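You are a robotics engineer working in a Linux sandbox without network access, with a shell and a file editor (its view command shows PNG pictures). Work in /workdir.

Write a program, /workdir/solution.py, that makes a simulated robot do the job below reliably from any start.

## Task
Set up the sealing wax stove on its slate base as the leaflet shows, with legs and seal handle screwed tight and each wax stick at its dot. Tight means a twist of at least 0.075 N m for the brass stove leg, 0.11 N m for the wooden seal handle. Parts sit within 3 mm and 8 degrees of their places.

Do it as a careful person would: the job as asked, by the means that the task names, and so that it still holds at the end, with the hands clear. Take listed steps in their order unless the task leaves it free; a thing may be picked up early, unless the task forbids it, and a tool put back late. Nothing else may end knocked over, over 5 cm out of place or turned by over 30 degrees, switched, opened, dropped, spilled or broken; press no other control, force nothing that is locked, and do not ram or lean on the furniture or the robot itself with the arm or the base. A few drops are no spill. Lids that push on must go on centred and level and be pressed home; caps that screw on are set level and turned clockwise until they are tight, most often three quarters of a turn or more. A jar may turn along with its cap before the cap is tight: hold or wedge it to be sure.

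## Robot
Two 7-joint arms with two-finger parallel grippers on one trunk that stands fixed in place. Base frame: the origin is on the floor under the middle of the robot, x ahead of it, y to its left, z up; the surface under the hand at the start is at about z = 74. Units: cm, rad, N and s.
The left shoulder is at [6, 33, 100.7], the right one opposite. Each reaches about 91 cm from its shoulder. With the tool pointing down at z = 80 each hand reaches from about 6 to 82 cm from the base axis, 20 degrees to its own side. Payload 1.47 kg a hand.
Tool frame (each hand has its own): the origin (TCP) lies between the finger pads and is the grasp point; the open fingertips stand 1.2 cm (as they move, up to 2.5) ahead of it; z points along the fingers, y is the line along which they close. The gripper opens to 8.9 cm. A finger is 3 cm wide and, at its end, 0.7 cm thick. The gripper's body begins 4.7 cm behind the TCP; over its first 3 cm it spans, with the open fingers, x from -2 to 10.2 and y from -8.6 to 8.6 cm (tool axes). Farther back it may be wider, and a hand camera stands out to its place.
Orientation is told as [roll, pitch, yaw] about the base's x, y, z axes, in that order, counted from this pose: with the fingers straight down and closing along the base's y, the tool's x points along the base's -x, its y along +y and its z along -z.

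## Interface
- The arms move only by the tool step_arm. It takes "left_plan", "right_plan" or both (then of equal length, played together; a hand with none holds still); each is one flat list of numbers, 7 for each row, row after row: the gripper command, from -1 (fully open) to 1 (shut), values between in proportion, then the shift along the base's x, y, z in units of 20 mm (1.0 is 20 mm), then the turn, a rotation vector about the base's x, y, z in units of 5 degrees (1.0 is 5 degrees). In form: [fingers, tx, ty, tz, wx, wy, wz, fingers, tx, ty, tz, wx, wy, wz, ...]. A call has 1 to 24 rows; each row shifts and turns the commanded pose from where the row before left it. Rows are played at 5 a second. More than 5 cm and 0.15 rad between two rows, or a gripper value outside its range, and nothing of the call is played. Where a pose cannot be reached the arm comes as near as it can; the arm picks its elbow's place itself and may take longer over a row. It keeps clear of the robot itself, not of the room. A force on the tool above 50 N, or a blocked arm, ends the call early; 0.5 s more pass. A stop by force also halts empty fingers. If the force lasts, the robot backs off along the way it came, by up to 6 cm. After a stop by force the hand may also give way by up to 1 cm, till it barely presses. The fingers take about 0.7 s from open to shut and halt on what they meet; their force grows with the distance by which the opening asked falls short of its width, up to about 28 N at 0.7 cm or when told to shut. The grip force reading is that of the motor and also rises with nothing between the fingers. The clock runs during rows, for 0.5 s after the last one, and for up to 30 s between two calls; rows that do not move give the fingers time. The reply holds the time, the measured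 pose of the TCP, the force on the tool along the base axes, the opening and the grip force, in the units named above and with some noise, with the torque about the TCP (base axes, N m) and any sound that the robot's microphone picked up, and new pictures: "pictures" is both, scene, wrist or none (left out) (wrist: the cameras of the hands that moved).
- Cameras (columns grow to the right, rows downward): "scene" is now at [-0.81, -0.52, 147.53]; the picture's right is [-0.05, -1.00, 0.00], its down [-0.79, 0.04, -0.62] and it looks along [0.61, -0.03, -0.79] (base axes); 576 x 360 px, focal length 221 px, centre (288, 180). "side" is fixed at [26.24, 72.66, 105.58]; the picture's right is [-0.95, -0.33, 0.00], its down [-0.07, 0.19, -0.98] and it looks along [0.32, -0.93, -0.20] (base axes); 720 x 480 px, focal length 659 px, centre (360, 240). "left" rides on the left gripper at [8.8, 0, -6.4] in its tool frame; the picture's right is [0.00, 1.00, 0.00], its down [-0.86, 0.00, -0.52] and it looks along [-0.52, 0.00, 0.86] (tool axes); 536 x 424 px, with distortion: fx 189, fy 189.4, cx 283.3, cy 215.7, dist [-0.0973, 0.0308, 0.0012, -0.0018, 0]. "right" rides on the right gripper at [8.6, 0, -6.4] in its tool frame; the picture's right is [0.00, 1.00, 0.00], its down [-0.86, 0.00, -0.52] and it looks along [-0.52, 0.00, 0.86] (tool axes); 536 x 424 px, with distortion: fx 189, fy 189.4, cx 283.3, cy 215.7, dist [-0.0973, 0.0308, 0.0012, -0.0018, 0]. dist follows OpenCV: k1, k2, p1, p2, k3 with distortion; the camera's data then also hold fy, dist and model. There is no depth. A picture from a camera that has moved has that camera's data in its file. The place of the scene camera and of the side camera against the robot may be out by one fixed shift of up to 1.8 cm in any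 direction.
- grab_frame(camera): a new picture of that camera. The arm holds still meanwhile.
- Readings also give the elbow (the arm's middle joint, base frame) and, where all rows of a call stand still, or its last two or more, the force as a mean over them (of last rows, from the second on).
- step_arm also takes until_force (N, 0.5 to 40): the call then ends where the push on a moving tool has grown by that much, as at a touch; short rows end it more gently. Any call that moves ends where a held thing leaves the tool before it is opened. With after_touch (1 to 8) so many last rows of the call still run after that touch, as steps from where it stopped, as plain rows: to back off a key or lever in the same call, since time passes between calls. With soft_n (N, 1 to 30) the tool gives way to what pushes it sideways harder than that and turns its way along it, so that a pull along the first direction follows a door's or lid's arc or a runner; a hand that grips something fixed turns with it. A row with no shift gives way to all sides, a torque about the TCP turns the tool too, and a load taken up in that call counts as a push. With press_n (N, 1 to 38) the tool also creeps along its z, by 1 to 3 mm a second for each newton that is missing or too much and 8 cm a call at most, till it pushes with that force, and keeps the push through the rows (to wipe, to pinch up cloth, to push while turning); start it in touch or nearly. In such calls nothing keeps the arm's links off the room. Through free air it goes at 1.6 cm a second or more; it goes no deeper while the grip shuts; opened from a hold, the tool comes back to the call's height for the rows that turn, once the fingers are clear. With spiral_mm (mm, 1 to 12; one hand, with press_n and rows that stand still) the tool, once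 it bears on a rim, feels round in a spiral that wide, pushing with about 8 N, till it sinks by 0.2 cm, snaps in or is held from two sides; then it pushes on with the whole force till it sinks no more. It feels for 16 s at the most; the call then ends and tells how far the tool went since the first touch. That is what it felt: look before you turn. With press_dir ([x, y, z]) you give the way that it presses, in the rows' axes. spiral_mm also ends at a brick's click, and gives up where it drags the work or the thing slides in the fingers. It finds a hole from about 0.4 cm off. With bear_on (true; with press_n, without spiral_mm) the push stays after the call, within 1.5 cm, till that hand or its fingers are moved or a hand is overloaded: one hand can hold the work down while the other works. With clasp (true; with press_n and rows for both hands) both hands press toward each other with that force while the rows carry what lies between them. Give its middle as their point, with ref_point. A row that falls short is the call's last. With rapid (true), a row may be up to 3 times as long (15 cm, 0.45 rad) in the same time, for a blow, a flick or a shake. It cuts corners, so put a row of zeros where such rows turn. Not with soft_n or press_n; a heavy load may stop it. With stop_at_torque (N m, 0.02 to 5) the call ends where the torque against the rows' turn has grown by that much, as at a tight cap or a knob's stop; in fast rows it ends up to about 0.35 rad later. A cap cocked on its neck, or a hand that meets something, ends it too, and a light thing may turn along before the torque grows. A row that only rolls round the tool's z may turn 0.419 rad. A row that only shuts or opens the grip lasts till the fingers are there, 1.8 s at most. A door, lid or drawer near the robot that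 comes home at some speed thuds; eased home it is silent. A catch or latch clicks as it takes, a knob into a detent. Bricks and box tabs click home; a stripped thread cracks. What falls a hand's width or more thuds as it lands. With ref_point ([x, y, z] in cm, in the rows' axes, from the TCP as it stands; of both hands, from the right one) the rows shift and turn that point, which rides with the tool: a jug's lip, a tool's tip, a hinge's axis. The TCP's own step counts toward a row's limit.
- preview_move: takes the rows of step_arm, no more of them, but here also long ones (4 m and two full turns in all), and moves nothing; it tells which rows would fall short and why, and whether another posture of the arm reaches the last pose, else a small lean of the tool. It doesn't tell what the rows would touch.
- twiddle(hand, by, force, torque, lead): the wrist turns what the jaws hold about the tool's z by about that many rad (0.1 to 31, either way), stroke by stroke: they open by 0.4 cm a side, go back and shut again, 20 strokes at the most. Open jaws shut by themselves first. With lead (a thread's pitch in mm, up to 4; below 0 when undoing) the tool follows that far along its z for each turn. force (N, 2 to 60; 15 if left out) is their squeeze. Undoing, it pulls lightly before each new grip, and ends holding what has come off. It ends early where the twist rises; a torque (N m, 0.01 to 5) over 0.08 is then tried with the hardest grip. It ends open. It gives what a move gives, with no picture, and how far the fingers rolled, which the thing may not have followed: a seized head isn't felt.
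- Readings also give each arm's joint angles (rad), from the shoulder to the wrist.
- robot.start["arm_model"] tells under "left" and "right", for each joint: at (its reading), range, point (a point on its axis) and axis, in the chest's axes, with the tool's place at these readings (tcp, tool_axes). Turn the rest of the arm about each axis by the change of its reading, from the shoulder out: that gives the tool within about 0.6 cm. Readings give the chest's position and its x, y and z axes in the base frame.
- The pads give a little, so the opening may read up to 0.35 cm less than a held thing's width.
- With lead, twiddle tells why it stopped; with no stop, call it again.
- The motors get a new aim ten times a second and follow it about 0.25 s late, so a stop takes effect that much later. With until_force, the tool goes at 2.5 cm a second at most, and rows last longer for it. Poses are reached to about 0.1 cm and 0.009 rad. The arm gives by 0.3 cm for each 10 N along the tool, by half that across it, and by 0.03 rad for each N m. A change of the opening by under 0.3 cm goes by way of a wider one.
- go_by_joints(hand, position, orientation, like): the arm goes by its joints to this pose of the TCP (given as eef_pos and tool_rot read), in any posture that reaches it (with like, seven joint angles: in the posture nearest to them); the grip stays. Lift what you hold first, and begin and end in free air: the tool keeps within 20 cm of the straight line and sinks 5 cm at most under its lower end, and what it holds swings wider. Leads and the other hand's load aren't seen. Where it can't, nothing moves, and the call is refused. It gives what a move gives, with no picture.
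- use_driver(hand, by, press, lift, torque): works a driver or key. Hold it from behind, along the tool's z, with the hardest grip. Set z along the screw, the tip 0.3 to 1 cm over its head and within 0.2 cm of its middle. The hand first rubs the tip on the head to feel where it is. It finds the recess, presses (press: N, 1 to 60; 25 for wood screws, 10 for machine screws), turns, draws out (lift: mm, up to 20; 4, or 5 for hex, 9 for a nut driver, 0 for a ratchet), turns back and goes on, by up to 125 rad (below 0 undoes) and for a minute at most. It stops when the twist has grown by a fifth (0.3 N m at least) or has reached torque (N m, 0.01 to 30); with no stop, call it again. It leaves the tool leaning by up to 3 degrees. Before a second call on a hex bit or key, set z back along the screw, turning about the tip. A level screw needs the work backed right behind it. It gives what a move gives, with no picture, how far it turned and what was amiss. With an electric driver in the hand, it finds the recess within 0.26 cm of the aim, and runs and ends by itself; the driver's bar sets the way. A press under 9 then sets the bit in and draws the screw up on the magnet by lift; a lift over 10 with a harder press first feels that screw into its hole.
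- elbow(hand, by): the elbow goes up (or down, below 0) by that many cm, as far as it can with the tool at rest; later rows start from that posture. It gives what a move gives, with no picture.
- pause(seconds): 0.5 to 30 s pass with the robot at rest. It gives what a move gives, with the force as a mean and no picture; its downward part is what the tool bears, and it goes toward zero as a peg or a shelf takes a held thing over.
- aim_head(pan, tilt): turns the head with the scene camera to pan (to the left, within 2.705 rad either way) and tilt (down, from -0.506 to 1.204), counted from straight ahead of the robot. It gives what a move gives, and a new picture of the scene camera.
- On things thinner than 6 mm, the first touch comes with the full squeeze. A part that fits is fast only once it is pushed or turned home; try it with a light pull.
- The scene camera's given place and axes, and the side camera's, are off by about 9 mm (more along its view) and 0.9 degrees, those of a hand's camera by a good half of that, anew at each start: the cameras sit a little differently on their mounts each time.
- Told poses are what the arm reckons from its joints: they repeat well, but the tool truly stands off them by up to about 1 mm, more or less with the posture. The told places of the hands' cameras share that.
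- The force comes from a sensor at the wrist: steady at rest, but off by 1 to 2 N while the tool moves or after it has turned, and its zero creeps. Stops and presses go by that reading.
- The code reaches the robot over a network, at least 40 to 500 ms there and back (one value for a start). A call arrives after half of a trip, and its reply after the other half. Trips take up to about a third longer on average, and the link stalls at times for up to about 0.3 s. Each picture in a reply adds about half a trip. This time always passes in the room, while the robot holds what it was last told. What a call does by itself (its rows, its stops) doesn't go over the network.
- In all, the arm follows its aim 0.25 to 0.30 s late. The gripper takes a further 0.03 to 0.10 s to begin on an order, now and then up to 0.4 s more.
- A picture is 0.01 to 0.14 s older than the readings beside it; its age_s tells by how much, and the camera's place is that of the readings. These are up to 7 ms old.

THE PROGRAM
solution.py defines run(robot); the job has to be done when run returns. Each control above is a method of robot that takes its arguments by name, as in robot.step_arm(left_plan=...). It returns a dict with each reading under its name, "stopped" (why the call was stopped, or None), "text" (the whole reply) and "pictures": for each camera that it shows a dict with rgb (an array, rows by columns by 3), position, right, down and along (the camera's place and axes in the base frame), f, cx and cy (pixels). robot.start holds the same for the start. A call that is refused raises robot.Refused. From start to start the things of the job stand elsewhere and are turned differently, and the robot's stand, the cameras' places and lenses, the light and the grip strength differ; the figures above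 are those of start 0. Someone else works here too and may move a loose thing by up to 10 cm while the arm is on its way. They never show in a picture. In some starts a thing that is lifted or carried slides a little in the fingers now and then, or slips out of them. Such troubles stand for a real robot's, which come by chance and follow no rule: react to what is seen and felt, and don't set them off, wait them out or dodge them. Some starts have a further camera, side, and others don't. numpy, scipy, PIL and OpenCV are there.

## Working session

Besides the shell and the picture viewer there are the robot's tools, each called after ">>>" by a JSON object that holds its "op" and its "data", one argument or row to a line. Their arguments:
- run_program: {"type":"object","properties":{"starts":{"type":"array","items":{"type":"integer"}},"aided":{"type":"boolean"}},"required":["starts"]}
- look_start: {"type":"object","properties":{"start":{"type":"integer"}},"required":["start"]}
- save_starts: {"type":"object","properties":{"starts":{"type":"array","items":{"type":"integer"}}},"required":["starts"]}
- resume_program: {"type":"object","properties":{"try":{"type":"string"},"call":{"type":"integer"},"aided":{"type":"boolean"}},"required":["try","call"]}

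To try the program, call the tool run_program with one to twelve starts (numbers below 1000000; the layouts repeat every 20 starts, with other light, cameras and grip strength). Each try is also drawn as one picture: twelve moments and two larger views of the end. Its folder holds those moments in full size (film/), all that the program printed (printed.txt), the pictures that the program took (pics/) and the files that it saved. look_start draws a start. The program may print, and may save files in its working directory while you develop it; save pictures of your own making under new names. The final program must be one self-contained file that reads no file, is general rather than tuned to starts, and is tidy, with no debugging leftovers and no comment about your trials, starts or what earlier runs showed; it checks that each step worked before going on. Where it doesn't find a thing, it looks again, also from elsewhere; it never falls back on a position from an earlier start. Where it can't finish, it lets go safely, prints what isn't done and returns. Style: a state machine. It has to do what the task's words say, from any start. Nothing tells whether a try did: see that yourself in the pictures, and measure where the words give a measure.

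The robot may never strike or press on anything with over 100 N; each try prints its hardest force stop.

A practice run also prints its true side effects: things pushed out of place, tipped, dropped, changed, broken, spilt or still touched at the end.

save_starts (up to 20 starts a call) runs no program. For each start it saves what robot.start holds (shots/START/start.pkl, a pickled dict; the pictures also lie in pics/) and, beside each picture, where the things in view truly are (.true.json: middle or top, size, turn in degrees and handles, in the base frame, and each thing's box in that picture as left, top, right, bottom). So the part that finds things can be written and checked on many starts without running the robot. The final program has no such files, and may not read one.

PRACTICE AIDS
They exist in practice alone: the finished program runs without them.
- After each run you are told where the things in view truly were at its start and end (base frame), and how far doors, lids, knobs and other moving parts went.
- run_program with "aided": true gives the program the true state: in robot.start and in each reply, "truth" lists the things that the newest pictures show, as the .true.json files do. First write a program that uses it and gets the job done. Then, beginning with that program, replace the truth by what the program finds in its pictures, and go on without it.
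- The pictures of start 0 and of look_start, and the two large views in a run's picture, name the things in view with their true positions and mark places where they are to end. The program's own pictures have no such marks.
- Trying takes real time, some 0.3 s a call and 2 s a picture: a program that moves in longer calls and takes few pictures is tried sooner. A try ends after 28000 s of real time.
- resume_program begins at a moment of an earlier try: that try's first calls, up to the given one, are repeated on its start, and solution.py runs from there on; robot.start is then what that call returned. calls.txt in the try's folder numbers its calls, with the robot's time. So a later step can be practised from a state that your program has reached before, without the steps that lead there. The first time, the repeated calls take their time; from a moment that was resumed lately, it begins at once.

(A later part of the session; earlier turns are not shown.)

```bash
cd /workdir && cat src/80*.py
```

```text
# ---------------------------------------------------------------- getting about and looking

class Worker:
    """Both arms at the table; one of them works while the other waits at its side."""

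    def __init__(self, robot):
        self.robot = robot
        self.arms = [Arm(robot, "right"), Arm(robot, "left")]
        self.arm = None
        self.scene = None
        self.held = self.grasp = self.hold_width = None

    def other(self):
        return next(arm for arm in self.arms if arm is not self.arm)

    def use(self, arm):
        if self.arm not in (None, arm):
            self.park(self.arm)
        self.arm = arm

    def arms_for(self, point):
        """The arms that may work at a point, each with the cost of choosing it."""
        across = point[1] - self.scene.board[1, 3]
        return {arm: 0.4 * (arm is not self.arm) + 0.08 * max(0, -arm.side * across)
                for arm in self.arms if arm.side * across > -15}

    def park(self, arm):
        self.travel(arm, shift(30, self.scene.board[1, 3] + arm.side * 39, self.scene.board[2, 3] + 26)
                    @ yaw(PI) @ TOOL_DOWN)

    def raised(self, arm, pose):
        """The pose lifted till the hand clears all on the table, and drawn in to stay in reach."""
        lowest = apply(pose, box_corners(gripper_boxes(2)))[:, 2].min()
        return arm.in_reach(nudged(pose, UP * max(0, self.scene.safe_height(self.held) - lowest)))

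    def travel(self, arm, goal):
        """Takes an empty hand up, across and down to a pose."""
        start, end = self.raised(arm, arm.aim), self.raised(arm, goal)
        if norm(start[:3, 3] - arm.aim[:3, 3]) > 0.5:
            arm.move(start)
        ways, joints = arm.ways_to(end, (0, 4, 8, 12)), arm.chain.posture(end)
        cloud, boxes = self.scene.obstacles(self.held), gripper_boxes(arm.width)
        cloud = np.concatenate([cloud[cloud[:, 2] > self.scene.slate[2, 3] + 3]]
                               + [each.hand_points() for each in self.arms if each is not arm])

        def room(poses):
            return min([0.9] + [clearance(pose, boxes, cloud) for pose in poses[1:-1]])

        swung = [arm.chain.forward(each)[0] for each in np.linspace(arm.read("joint angles"), joints, 20)]
        if room(swung) < 0.9 or not arm.swing_to(end, joints):
            arm.go(through(arm.aim, max(([self.raised(arm, pose) for pose in way] for way in ways), key=room)[1:]))
        if norm(goal[:3, 3] - end[:3, 3]) > 0.1:
            arm.move(goal, 2.5)

    def carry_to(self, goal, margin=2.0):
        """Takes the held part to a pose, no higher than need be, and checks the hold on the way."""
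        arm, scene = self.arm, self.scene
        load = apply(inv(self.grasp), self.held.kind.shape.corners)
        boxes = np.concatenate([gripper_boxes(arm.width), [[load.min(0) - margin + 1, load.max(0) + margin - 1]]])
        corners, cloud = box_corners(boxes), np.concatenate([scene.obstacles(self.held), scene.rims()])

        def lift(pose):
            points = apply(pose, corners)
            height = max(0, (scene.ground(points) + 1 - points[:, 2]).max())
            while height < 14 and clearance(nudged(pose, UP * height), boxes, cloud) < 1:
                height += 1
            return height

        def lifted(way):
            heights = maximum_filter1d([pose[2, 3] + lift(pose) for pose in way], 3)
            return [arm.in_reach(nudged(pose, UP * (height - pose[2, 3]))) for pose, height in zip(way, heights)]

        ways = [lifted(way) for way in arm.ways_to(goal, (0, 4, 8))]
        way = ways[np.argmin([np.mean(each, axis=0)[2, 3] + 0.5 * number for number, each in enumerate(ways)])]
        for leg in [way[:1]] + [way[first:first + 5] for first in range(1, len(way), 5)] + [[goal]]:
            arm.go(through(arm.aim, leg, 2.5))
            self.check_hold()

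    def check_hold(self):
        if abs(self.arm.width - self.hold_width) > 0.3:
            raise Setback(f"the {self.held.kind.name} has slipped in the fingers")

    def look(self, arm):
        view = View(self.robot.grab_frame(camera=arm.hand)["pictures"][arm.hand], arm.mount, arm.offset)
        boxes = gripper_boxes(arm.width)[:11]
        if self.held and arm is self.arm:
            boxes[:6, 0, 0] = 0.5  # a held part covers the far halves of the fingers
        for box in boxes:
            view.hide(apply(arm.pose, box_points(box, 3)))
        view.classify(self.scene.board, self.scene.slate)
        return view

    def look_from(self, arm, poses):
        self.use(arm)
        views = []
        for pose in poses:
            self.travel(arm, self.raised(arm, pose))
            if arm.width < FULL_WIDTH - 1:
                arm.fingers(FULL_WIDTH)
            views.append(self.look(arm))
        return views

    def overview(self, arm, round_number):
        """Views from high over an arm's half of the board; each round takes them from somewhere else."""
        x, spread, twist = [(-1, 0, 0), (-6, 6, 0.7), (3, -3, -0.7)][round_number % 3]
        return self.look_from(arm, [arm.pointing(apply(self.scene.board, (x, arm.side * (y + spread), 0)), 24, twist)
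                                    for y in (27, 8)])

    def close_views(self, part, point):
        """Two views of a point from sides where nothing stands in the way; they differ from try to try."""
        arms = self.arms_for(point)
        arm, cloud = min(arms, key=arms.get), self.scene.obstacles(part)
        tree, twists = cKDTree(cloud), np.linspace(-2.5, 2.5, 11)
        height = max(self.scene.safe_height() + 2.6 - point[2], 9)
        poses, costs = [], []
        for twist in twists:
            for extra in (0, 4, 8):
                pose = self.raised(arm, arm.pointing(point, height + extra, twist, back=0.6 * height - 5))
                cramped = clearance(pose, gripper_boxes(FULL_WIDTH), cloud) < 1.2 or arm.chain.posture(pose) is None
                if not cramped:
                    break
            sight = np.linspace(point, apply(pose, LENS), 20)[2:]
            poses.append(pose)
            costs.append(100 * cramped + 0.1 * extra + 0.3 * np.sum(tree.query(sight)[0] < 1.2))
        wanted = wrap(arm.chain.twist(arm.pose) + 2.0 * (part.tries % 3 == 2))
        pairs = [pair for pair in itertools.permutations(range(len(twists)), 2) if 3 <= abs(pair[0] - pair[1]) <= 4]
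        pair = min(pairs, key=lambda p: costs[p[0]] + costs[p[1]] + 0.15 * abs(twists[p[0]] - wanted)
                   + 0.05 * abs(twists[p[1]]) - 0.1 * abs(p[0] - p[1]))
        if max(costs[index] for index in pair) >= 100:
            raise Setback(f"there is no room to look at the {part.kind.name}")
        return self.look_from(arm, [poses[index] for index in pair])

    def side_view(self, point):
        """A view by the other hand of what the working hand holds, or None where it has no room."""
        helper, holder, hand = self.other(), self.arm.pose, self.arm.hand_points()
        things = self.scene.obstacles(self.held)
        tree, choices = cKDTree(things), []

        def possible(tool):
            return (helper.chain.posture(tool) is not None
                    and clearance(tool, gripper_boxes(FULL_WIDTH), np.concatenate([hand, things])) > 2.9)

        for side, distance in itertools.product(np.arange(60, 181, 15) * DEG, (27, 31)):
            toward = yaw(helper.side * side + PI)
            eye = point - distance * (toward @ pitch(24 * DEG))[:3, 0]
            pose = frame(eye) @ toward @ pitch(-35 * DEG) @ TOOL_DOWN @ frame(-LENS)
            outside = self.raised(helper, nudged(pose, (0, helper.side * 8, 3)))
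            if helper.chain.slack(pose) > 2 and possible(pose) and possible(outside):
                hidden = np.sum(tree.query(np.linspace(point, eye, 30)[3:])[0] < 1)
                choices.append((abs(abs(toward[:3, 0] @ holder[:3, 1]) - 0.75) + 0.02 * distance + 0.1 * hidden
                                + 0.3 * abs(side - PI / 2), pose, outside))
        if not choices:
            return None
        _, pose, outside = min(choices, key=lambda choice: choice[0])
        view = None
        try:
            self.travel(helper, outside)
            helper.spread(FULL_WIDTH)
            helper.follow(line(helper.aim, pose, 3))
            view = self.look(helper)
            self.scene.screen([view], point, self.held, hand)
            helper.move(outside)
        except Setback as setback:
            print(f"The other hand could not get round to look: {setback}.")
        self.park(helper)
        return view


# ---------------------------------------------------------------- the state machine

MOST_TRIES = 10
THREAD_TURN = 18  # from where a thread takes to where it is tight

# Ties, in the tool's axes, for the ways in which a part may move between the pads.
SHIFTING, SAGGING, SWINGING = (20, 20, 1000, 3000, 3000, 20), (300, 20, 5, 3000, 3000, 20), (3, 30, 3, 1000, 10, 20)


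class Job(Worker):
    """Each state is a method that returns the next state, or None at the end."""

    def __init__(self, robot):
        super().__init__(robot)
        self.part = self.plan = self.views = self.side_up = None
        self.aside = False
        self.surveys = self.reviews = self.misses = self.setbacks = 0

    def find_table(self):
        for arm in self.arms:
            arm.move(nudged(arm.pose, UP * max(0, TABLE_HEIGHT + 27 - arm.pose[2, 3])))
            pose = shift(30, arm.side * 42, TABLE_HEIGHT + 29) @ yaw(PI) @ TOOL_DOWN
            arm.swing_to(pose, arm.chain.posture(pose))
        for pan, tip in ((0, 0.95), (-0.3, 0.85), (0.3, 1.05)):
            view = View(self.robot.aim_head(pan=pan, tilt=tip)["pictures"]["scene"])
            score, board = find_board([view], shift(52, 0, TABLE_HEIGHT + BOARD_SIZE[2]), 30, 30 * DEG)
            if score > 0.5:
                self.scene = Scene(board)
                return self.calibrate_cameras
        raise Setback("the board is not to be seen")

    def calibrate_cameras(self):
        scene, self.views = self.scene, []
        for arm in self.arms:
            arm.mount, arm.offset = np.eye(4), np.zeros(3)
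            views = self.overview(arm, self.setbacks)
            views += self.look_from(arm, [arm.pointing(scene.slate[:3, 3], 14, twist, lean * DEG)
                                          for twist, lean in ((-1.9, 0), (0, 25), (1.9, 0))])
            board = scene.board if scene.parts else find_board(views, scene.board, 8, 6 * DEG)[1]
            slate = find_slate(views, board @ SLATE_ON_BOARD, 12, 42 * DEG)[1]
            for view in views:
                view.classify(board, slate)
            arm.mount, board, slate = calibrate(views, board, slate, slate_marks([]))
            colours = max(itertools.permutations(STICK_KINDS), key=lambda order: quality(slate_marks(order), slate, views))
            scene.marks = slate_marks(colours)
            if fit_slate(slate, views, scene.marks)[1] < 0.7:
                raise Setback(f"the {arm.hand} camera does not show the slate clearly")
            if arm is self.arms[0]:
                scene.board, scene.slate, scene.parts = board, slate, leaflet_steps(colours)
            arm.offset = scene.slate[:3, 3] - slate[:3, 3]
            for view in views[:2]:
                view.pose = nudged(view.pose, arm.offset)
                self.views.append(view)
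        return self.find_parts

    def survey(self):
        self.surveys += 1
        self.views = [view for arm in (self.arm, self.other()) for view in self.overview(arm, self.surveys)]
        return self.find_parts

    def find_parts(self):
        scene = self.scene
        loose = [part for part in scene.parts if not part.done]
        for part in loose:
            part.lost = part.lost or not scene.track(part, self.views)
        for part in sorted(loose, key=lambda each: (each.kind.stuff == "brass", each.kind is SEAL_KIND)):
            if part.lost:
                scene.search(part, self.views, scene.board[:3, 3], np.inf, ROUGH_FIT)
        return self.next_step

    def next_step(self):
        self.part = next((part for part in self.scene.parts if not part.done), None)
        return self.locate if self.part else self.review

    def locate(self):
        """Looks closely where the part was last; it may be there, in its seat, or gone."""
        scene, part = self.scene, self.part
        part.tries += 1
        if part.tries > MOST_TRIES:
            return self.finish
        if part.pose is None:
            return self.survey
        point = part.middle
        self.views = self.close_views(part, point)
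        if norm(point - apply(scene.slate @ part.seat, part.kind.shape.middle)) < 4:
            scene.track_slate(self.views)
            if scene.seated(part, self.views):
                part.done = not part.kind.torque
                return self.next_step if part.done else self.regrip
            if part.turned > 3 and scene.track(part, self.views) and norm(part.middle - point) < 0.6:
                return self.regrip
        for other in scene.parts:
            if other is not part and not (other.done or other.lost) and self.in_sight(other, point):
                if not scene.track(other, self.views):
                    scene.search(other, self.views, other.middle, 13)
        if not (scene.search(part, self.views, point, 3) or scene.search(part, self.views, point, 14)):
            part.lost = True
            print(f"The {part.kind.name} is not where it was; looking over the table.")
            return self.survey
        return self.pick if norm((part.middle - point)[:2]) < 4 else self.locate

    def in_sight(self, part, point):
        pixels = [view.project(apply(part.pose, part.kind.shape.corners))[None] for view in self.views]
        return norm(part.middle - point) < 13 and all(sample(view.free, at).all() for view, at in zip(self.views, pixels))

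    def pick(self):
        scene, part, kind = self.scene, self.part, self.part.kind
        arms = self.arms_for(part.middle)
        seats = [scene.slate @ part.seat @ shift(z=kind.proud) @ turn for turn in kind.turns]
        plan = plan_move(scene, part, kind.grips[0], arms, seats)
        self.aside = plan is None or tilt(part.pose) > 50 * DEG and kind is not SPOON_KIND
        self.plan = plan = plan_aside(scene, part, arms) if self.aside else plan
        if plan is None:
            raise Setback(f"there is no room to take hold of the {kind.name}")
        arm = plan.arm
        self.use(arm)
        above = part.pose @ plan.grasp @ shift(z=-self.standoff(plan.grasp))
        self.travel(arm, self.raised(arm, above))
        arm.spread(plan.opening)
        arm.move(above, 2)
        if not scene.track(part, self.views + [self.look(arm)]):
            print(f"The {kind.name} has moved.")
            return self.locate
        target = part.pose @ plan.grasp
        arm.settle(target @ shift(z=-self.standoff(plan.grasp)))
        if arm.feel(target[:3, 3] - arm.aim[:3, 3], stride=0.35, force=4):
            if norm(arm.pose[:3, 3] - target[:3, 3]) > 0.45:
                raise Setback(f"the fingers met something on the way to the {kind.name}")
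            arm.move(arm.pose @ shift(z=fingertip(plan.opening) - fingertip(plan.width) - 0.06))
        arm.fingers(0)
        if abs(arm.width - plan.width) > 0.3:
            arm.fingers(plan.opening)
            raise Setback(f"the fingers missed the {kind.name}")
        error = apply(inv(target), arm.pose[:3, 3])
        self.held, self.grasp, self.hold_width = part, plan.grasp @ shift(error[0], 0, error[2]), arm.width
        self.misses, self.side_up, part.turned = 0, laid_flat(kind, part.pose)[2, :3], 0.0
        stuck = arm.feel(UP * 2, stride=0.5, force=9)
        if stuck or abs(arm.width - plan.width) > 0.3:
            arm.feel(target[:3, 3] - arm.aim[:3, 3])
            self.let_go()
            part.pose = target @ inv(plan.grasp)
            raise Setback(f"the {kind.name} did not come up with the fingers")
        return self.set_aside if self.aside else self.carry

    def standoff(self, grasp):
        """How far the hand has to draw back for its fingertips to clear the part."""
        points = apply(inv(grasp), self.part.kind.shape.cloud)
        return fingertip(2) + 0.8 - points[abs(points[:, 0]) < 2, 2].min()

    def seat_pose(self, height):
        """The tool's pose with the part this far over its seat, in the turn that was planned."""
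        seats = [self.scene.slate @ self.part.seat @ turn for turn in self.part.kind.turns]
        return min(seats, key=lambda seat: norm(turn_between(seat, self.plan.goal))) @ shift(z=height) @ self.grasp

    def measure_hold(self, thoroughly):
        """Finds how the part sits in the fingers; the other hand helps where it has slid."""
        self.check_hold()
        scene, part, shape, tool = self.scene, self.part, self.part.kind.shape, self.arm.pose
        part.pose = tool @ inv(self.grasp)
        views = [self.look(self.arm)]
        scene.track_slate(views)
        scene.screen(views, part.middle, part)

        def best_fit(drops, angles, ties):
            guesses = [nudged(part.pose, -UP * drop, tool[:3, 1] * angle * DEG, apply(tool, (0, 0, 2)))
                       for drop, angle in itertools.product(drops, angles)]
            return max((fit(shape, guess, views, ties, tool[:3, :3]) for guess in guesses),
                       key=lambda pose: quality(shape, pose, views) - 0.3 * norm(turn_between(pose, part.pose))
                       - 0.04 * slide(pose))

        def slide(pose):
            return norm(apply(pose, shape.middle) - part.middle)

        drops = (0, 0.5, 1, 1.5, 2)
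        seen = best_fit([0], [0], SHIFTING)
        if (thoroughly or max(slide(seen), slide(best_fit(drops, [0], SAGGING))) > 0.2
                or quality(shape, seen, views) < GOOD_FIT):
            if part.kind in STICK_KINDS.values():  # the top of a stick mirrors the hand
                views[0].hide(apply(tool, box_points([(-1, -1, -3), (1, 1, 2)])))
            views += filter(None, [self.side_view(part.middle)])
            self.check_hold()
            moved = (best_fit(drops, (0, -12, 12, -28, 28), SWINGING) if len(views) > 1
                     else best_fit(drops, [0], SAGGING))
            seen = max(best_fit([0], [0], SHIFTING), moved,
                       key=lambda pose: quality(shape, pose, views) - 0.03 * (pose is moved))
        if quality(shape, seen, views) > GOOD_FIT - 0.1:
            part.pose, self.grasp = seen, inv(seen) @ tool

    def carry(self):
        self.carry_to(self.seat_pose(self.part.kind.entry + 1.5))
        return self.seat

    def seat(self):
        arm, kind = self.arm, self.part.kind
        self.measure_hold(thoroughly=self.misses > 0)
        if not np.isfinite(self.cramp(self.seat_pose(kind.proud), lenient=True)):
            print(f"The {kind.name} sits too askew in the fingers.")
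            return self.put_down
        arm.settle(self.seat_pose(kind.entry + 0.5))
        if not self.insert():
            self.misses += 1
            print(f"The {kind.name} did not go in.")
            arm.move(self.seat_pose(kind.entry + 1.5), 0.6)
            return self.seat if self.misses < 3 else self.put_down
        self.part.pose = arm.pose @ inv(self.grasp)
        in_line = norm(self.grasp[:2, 3]) < 0.12 and tilt(self.grasp) > PI - 1.5 * DEG
        if kind.torque and in_line:
            self.held = None
            return self.screw
        self.let_go()
        return self.locate

    def insert(self):
        """Lowers the part till it bears, and feels for the seat if it is on the rim; tells whether it went in."""
        arm, kind = self.arm, self.part.kind
        travel = kind.entry - kind.proud
        for force in (3, 5):
            arm.feel(-UP * (self.height() + 0.4), force=force)
            touch = self.height()
            if touch < kind.proud + 0.4 * travel:
                return True
        for millimetres in (1.5, 3.5):
            arm.spiral(millimetres)
            if self.height() < max(touch - 0.55 * travel, kind.proud + 0.4 * travel):
                return True
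        return False

    def height(self):
        """Takes any push off the held part, and tells how high it is over its seat."""
        self.check_hold()
        push = self.arm.read("ft_force")[2]
        if push > 3:
            self.arm.move(nudged(self.arm.pose, UP * GIVE * push))
        return self.arm.pose[2, 3] - self.seat_pose(0)[2, 3]

    def let_go(self):
        arm = self.arm
        self.held.pose, self.held = arm.pose @ inv(self.grasp), None
        arm.fingers(self.plan.width + LETTING_GO)
        arm.move(arm.aim @ shift(z=-self.standoff(self.grasp)), 1)

    def cramp(self, tool, lenient=False):
        """The cost of letting go of the held part at a tool pose."""
        room = Room(self.scene, self.held, tool[:3, 3], self.hold_width, self.hold_width + LETTING_GO * (not lenient))
        if lenient:
            return room.cost(nudged(tool, UP * 0.4), least=-0.15)
        return room.cost(tool) + strain(self.arm, tool) if self.arm.chain.posture(tool) is not None else np.inf

    def set_aside(self):
        """Stands the part on a free spot, to take hold of it anew."""
        self.carry_to(nudged(self.plan.goal, UP * 2.5) @ self.grasp)
        self.measure_hold(thoroughly=True)
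        if not np.isfinite(self.cramp(self.plan.goal @ self.grasp, lenient=True)):
            return self.put_down
        self.arm.move(nudged(self.plan.goal, UP * 1.2) @ self.grasp, 1)
        self.arm.feel(-UP * 2)
        self.let_go()
        return self.locate

    def put_down(self):
        """Lays what the hand holds on a free spot nearby, with the side up that it had when it was taken."""
        arm, part, shape = self.arm, self.held, self.held.kind.shape
        self.hold_width, part.pose = arm.width, arm.pose @ inv(self.grasp)
        level = nudged(part.pose, turn=swing(part.pose[:3, :3] @ self.side_up, UP))
        tools = [standing_on(spot, shape, yaw(angle * DEG) @ level) @ self.grasp
                 for spot in self.scene.free_spots(part, 4.5) for angle in (0, -40, 40, -80, 80)]
        tool = next((tool for tool in tools if np.isfinite(self.cramp(tool))), tools[0])
        self.carry_to(nudged(tool, UP * 3.2), margin=3)
        arm.feel(-UP * 4.5, stride=0.25)
        self.let_go()
        return self.locate

    def regrip(self):
        """Brings open fingers down round a part that stands on its thread, in line with it."""
        scene, part, kind = self.scene, self.part, self.part.kind
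        grip = kind.grips[0]
        self.grasp = grip.pinches[0] @ shift(z=grip.depths[0] - fingertip(grip.width))
        tool = scene.slate @ part.seat @ shift(z=kind.proud) @ self.grasp
        arm = max(self.arms, key=lambda each: min(each.chain.slack(tool), 2) + 0.1 * (each is self.arm))
        self.grasp = self.grasp @ yaw(-arm.chain.twist(tool))
        height = kind.proud + self.standoff(self.grasp)
        self.use(arm)
        self.travel(arm, self.raised(arm, scene.slate @ part.seat @ shift(z=height) @ self.grasp))
        scene.track_slate([self.look(arm)])
        arm.spread(grip.width + 1.2)
        arm.settle(scene.slate @ part.seat @ shift(z=height) @ self.grasp)
        if arm.feel(-UP * (height - kind.proud), stride=0.35, force=4):
            raise Setback(f"the fingers met something on the way to the {kind.name}")
        return self.screw

    def screw(self):
        """Turns the part down its thread till it is tight; one that binds early is backed off and started anew."""
        arm, part, kind = self.arm, self.part, self.part.kind
        began = part.turned
        for _ in range(6):
            margin = 1.5 if part.turned < THREAD_TURN + 3.5 else 1.2  # a weak grip slips short of the wider margin
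            turned, tight = arm.twiddle(max(THREAD_TURN - part.turned, 0) + 4, torque=margin * kind.torque,
                                        lead=kind.lead)
            part.turned += turned
            part.done = tight and (part.turned > THREAD_TURN - 6 or part.backed_off)
            if part.done or arm.width < 0.3 or part.turned > began + THREAD_TURN + 10:
                break
            if tight:
                arm.twiddle(-part.turned - 2, lead=-kind.lead)
                part.turned, part.backed_off = 0.0, True
        arm.fingers(kind.grips[0].width + 1)
        arm.move(nudged(arm.aim, UP * self.standoff(self.grasp)), 1)
        if not part.done:
            raise Setback(f"the {kind.name} has not come tight")
        part.pose = self.scene.slate @ part.seat
        return self.next_step

    def review(self):
        """Looks over the finished stove; a part that no view shows in its place is taken up again."""
        scene = self.scene
        self.reviews += 1
        doubtful = list(scene.parts)
        for twist in (0, 1.6, -1.6):
            if doubtful:
                point = np.mean([part.middle for part in doubtful], axis=0)
                arm = max(self.arms, key=lambda each: -norm(each.chain.shoulder - point) + 5 * (each is self.arm))
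                views = self.look_from(arm, [arm.pointing(point, 13, twist + side, back=3) for side in (-0.8, 0.8)])
                scene.track_slate(views)
                doubtful = [part for part in doubtful if not scene.seated(part, views)]
        for part in doubtful:
            print(f"The {part.kind.name} is not seen in its place.")
            part.done = False
        return self.next_step if doubtful and self.reviews < 3 else self.finish

    def recover(self):
        """Gets the hand into a safe state after a setback, and takes up the work again."""
        if not self.scene or not self.scene.parts or len(self.views or []) < 2:
            return self.find_table
        if self.held and self.arm.width > 0.25:
            return self.put_down
        if self.held:
            pose = self.arm.pose @ inv(self.grasp)
            below = apply(pose, self.held.kind.shape.middle)
            self.held.pose = standing_on(np.r_[below[:2], self.scene.ground(below[None])], self.held.kind.shape, pose)
            self.held = None
            self.arm.fingers(LETTING_GO)
        return self.next_step

    def finish(self):
        """Lets go of what is still held, takes the hands away and reports."""
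        steps = [self.put_down] if self.held else []
        if self.scene:
            steps += [lambda arm=arm: self.park(arm) for arm in self.arms]
        for step in steps:
            try:
                step()
            except Setback as setback:
                print(f"While clearing the hands: {setback}.")
        undone = [part.kind.name for part in self.scene.parts if not part.done] if self.scene else []
        if undone or not self.scene or not self.scene.parts:
            print(f"Not done: {', '.join(undone) or 'the whole stove'}.")
        else:
            print("The stove is set up.")


def run(robot):
    job = Job(robot)
    state = job.find_table
    while state:
        try:
            state = state()
        except Setback as setback:
            print(f"Setback: {setback}.")
            job.setbacks += 1
            state = job.recover if job.setbacks < 30 else job.finish
```

```bash
cd /workdir && cat src/60*.py
```

```text
# ---------------------------------------------------------------- what is known of the table

TABLE_HEIGHT = 74  # roughly; the calibration measures it
GOOD_FIT, ROUGH_FIT = 0.55, 0.35
GROUNDED = (0, 0, 60, 3000, 3000, 0)


def rim(shape, size):
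    return shape.cloud[(abs(shape.cloud[:, :2]) > size[:2] / 2 - 0.01).any(1)]


def laid_flat(kind, pose):
    """The pose turned to the nearest way in which the part can stand or lie."""
    ups = np.array([(rest @ turn)[2, :3] for rest in kind.rests for turn in kind.turns]) @ pose[:3, :3].T
    return nudged(pose, turn=swing(ups[ups[:, 2].argmax()], UP), about=apply(pose, kind.shape.middle))


class Scene:
    RIMS = rim(BOARD, BOARD_SIZE), rim(SLATE, SLATE_SIZE)

    def __init__(self, board):
        self.board, self.slate = board, board @ SLATE_ON_BOARD
        self.marks = slate_marks([])
        self.parts = []

    def ground(self, points):
        """The height of the table, the board or the slate under each point."""
        height = np.full(np.shape(points)[:-1], self.board[2, 3] - BOARD_SIZE[2])
        for pose, size in ((self.board, BOARD_SIZE), (self.slate, SLATE_SIZE)):
            height[within(points, pose, size)] = pose[2, 3]
        return height

    def things(self, but=None):
        """Points on all that stands on the board, the slate and the table."""
        return np.concatenate([apply(self.board, BOARD_FITTINGS.cloud), apply(self.slate, SLATE_FITTINGS.cloud)]
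                              + [apply(part.pose, part.kind.shape.cloud) for part in self.parts
                                 if part is not but and not part.lost])

    def obstacles(self, but=None):
        return np.concatenate([self.things(but), apply(self.board, LEAFLET.cloud)])

    def rims(self):
        return np.concatenate([apply(self.board, self.RIMS[0]), apply(self.slate, self.RIMS[1])])

    def safe_height(self, but=None):
        return self.things(but)[:, 2].max() + 1.5

    def screen(self, views, target, but=None, more=np.zeros((0, 3))):
        cloud = np.concatenate([self.things(but), apply(self.slate, SLATE.cloud), more])
        for view in views:
            view.screen(cloud, target)

    def free_spots(self, part, roomy=8):
        """Places on the board with room round them, the best first."""
        spots = apply(self.board, grid(np.arange(-8, 9, 1.0), np.arange(-27, 28, 1.0), [0]).reshape(-1, 3))
        crowd = np.concatenate([self.things(part), apply(self.slate, SLATE.cloud)])
        room = cKDTree(crowd[:, :2]).query(spots[:, :2])[0]
        chosen = []
        for spot in spots[np.argsort(0.1 * norm(spots - part.middle, axis=1) - np.minimum(room, roomy))[:400]]:
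            if all(norm(spot - other) > 7 for other in chosen):
                chosen.append(spot)
        return chosen[:4]

    def track_slate(self, views):
        """Follows the slate, which lies loose, with all that is on it."""
        for view in views:
            view.screen(self.things(), self.slate[:3, 3])
        pose, share = fit_slate(self.slate, views, self.marks)
        if share < GOOD_FIT:
            pose, share = fit_slate(find_slate(views, self.slate, 12, 42 * DEG)[1], views, self.marks)
            if share < GOOD_FIT + 0.1:
                return
        for part in self.parts:
            if part.done:
                part.pose = pose @ inv(self.slate) @ part.pose
        self.slate = pose

    def rested(self, kind, pose):
        """The pose as it would be with the part lying flat, and with it leaning over an edge."""
        shape, middle = kind.shape, apply(pose, kind.shape.middle)
        flat = laid_flat(kind, pose)
        points = apply(flat, shape.cloud)
        drops = np.unique(self.ground(points)) - points[:, 2].min()
        poses = [nudged(flat, UP * drops[abs(drops).argmin()])]
        for axis in self.board[:3, :2].T if len(drops) > 1 else []:
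            leant = [nudged(flat, turn=axis * angle, about=middle) for angle in np.arange(-45, 46, 1.5) * DEG]
            clouds = [apply(each, shape.cloud) for each in leant]
            lifts = [(self.ground(cloud) - cloud[:, 2]).max() for cloud in clouds]
            lowest = int(np.argmin(lifts))
            if 1 < abs(lowest - len(lifts) // 2) < len(lifts) // 2:
                poses.append(nudged(leant[lowest], UP * lifts[lowest]))
        return [each for each in poses if abs(apply(each, shape.middle)[2] - middle[2]) < 0.6]

    def refine(self, part, pose, views):
        """The best fit near a pose, and its score; one that rests on the ground is preferred."""
        shape = part.kind.shape
        self.screen(views, pose[:3, 3], part)
        free = fit(shape, fit(shape, pose, views, GROUNDED, reaches=(7, 6, 4)), views, reaches=(6, 4, 3, 2, 2))
        if wrong_side_up(shape, free, views):
            pose = free = fit(shape, free @ SPOON_FLIP, views, reaches=(3, 2, 2))
        starts = [free] + [pose] * bool(norm(turn_between(pose, free)) > 8 * DEG)
        fits = [free] + [fit(shape, rested, views, GROUNDED, reaches=(4, 3, 2, 2))
                         for start in starts for rested in self.rested(part.kind, start)]
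        scores = [quality(shape, each, views) for each in fits]
        best = int(np.argmax([scores[0] - (0.02 if shape is SPOON else 0.12)] + scores[1:]))
        return max(scores[0] - 0.05, scores[best] * (best > 0)), self.squared(fits[best])

    def squared(self, pose):
        """What stands in one of the board's square holders is in line with the board."""
        if tilt(pose) > 8 * DEG or min(norm((pose - self.board @ holder)[:2, 3]) for holder in HOLDERS) > 0.5:
            return pose
        return nudged(pose, turn=min((turn_between(pose, self.board @ turn) for turn in spun(4)), key=norm))

    def taken(self, part, pose):
        """Whether another thing is known to be there."""
        others = [apply(self.slate, SLATE_FITTINGS.cloud[SLATE_FITTINGS.cloud[:, 2] > 1.1])]
        others += [apply(each.pose, each.kind.shape.cloud) for each in self.parts if each is not part and not each.lost]
        gaps = cKDTree(np.concatenate(others)).query(apply(pose, part.kind.shape.cloud), distance_upper_bound=1)[0]
        return np.mean(gaps < 0.3) > 0.4

    def search(self, part, views, centre, radius, least=GOOD_FIT):
        """Looks for a part round a point; tells whether it was found."""
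        spots = grid(np.arange(-22, 30, 0.25), np.arange(-55, 55, 0.25), [0])[:, :, 0]
        ground = apply(self.board, spots)
        ground[..., 2] = self.ground(ground)
        under_leaflet = (spots[..., 0] > LEAFLET.cloud[:, 0].min()) & (abs(spots[..., 1]) < LEAFLET.cloud[:, 1].max())
        allowed = ~under_leaflet & (norm((ground - centre)[..., :2], axis=-1) < radius)
        guesses = [pose for colour, pose in candidates(part.kind, views, ground, allowed)
                   if colour > 0.15 and not self.taken(part, pose)]
        found = []
        for guess in guesses[:6] + [part.pose] * (not part.lost):
            score, pose = self.refine(part, guess, views)
            colour = colour_match(part.kind.shape, pose, views)
            if score > least and colour > 0.2 and not self.taken(part, pose):
                found.append((score + 0.3 * colour - 0.08 * (tilt(pose) > 50 * DEG), pose))
        if found:
            part.pose, part.lost = max(found, key=lambda entry: entry[0])[1], False
        return bool(found)

    def track(self, part, views):
        """Checks that every view shows the part where it was, and refines its pose."""
        score, pose = self.refine(part, part.pose, views)
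        outlines = [Silhouette(part.kind.shape, pose, view).outline() for view in views]
        doubted = any(len(outline.points) > 40 and edge_share([outline]) < 0.4 for outline in outlines)
        if score < GOOD_FIT + 0.1 or doubted or self.taken(part, pose):
            return False
        part.pose, part.lost = pose, False
        return True

    def seated(self, part, views):
        """Whether the views show the part in its place, or on its thread and ready to be screwed down."""
        kind, seat = part.kind, self.slate @ part.seat
        rise = kind.proud if kind.torque and not part.done else 0
        self.screen(views, seat[:3, 3], part)
        level = fit(kind.shape, nudged(seat, UP * rise / 2), views, ties=(5, 5, 5, 3000, 3000, 30), reaches=(4, 3, 2, 2))
        free = fit(kind.shape, level, views)
        score, miss = quality(kind.shape, level, views), level[:3, 3] - seat[:3, 3]
        askew = tilt(free) > 6 * DEG and quality(kind.shape, free, views) > score + 0.06
        if (score < GOOD_FIT - 0.1 or askew or norm(miss[:2]) > 0.28 or not -0.25 < miss[2] < rise + 0.2
                or wrong_side_up(kind.shape, level, views)):
            return False
        part.pose, part.lost = level, False
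        return True
```

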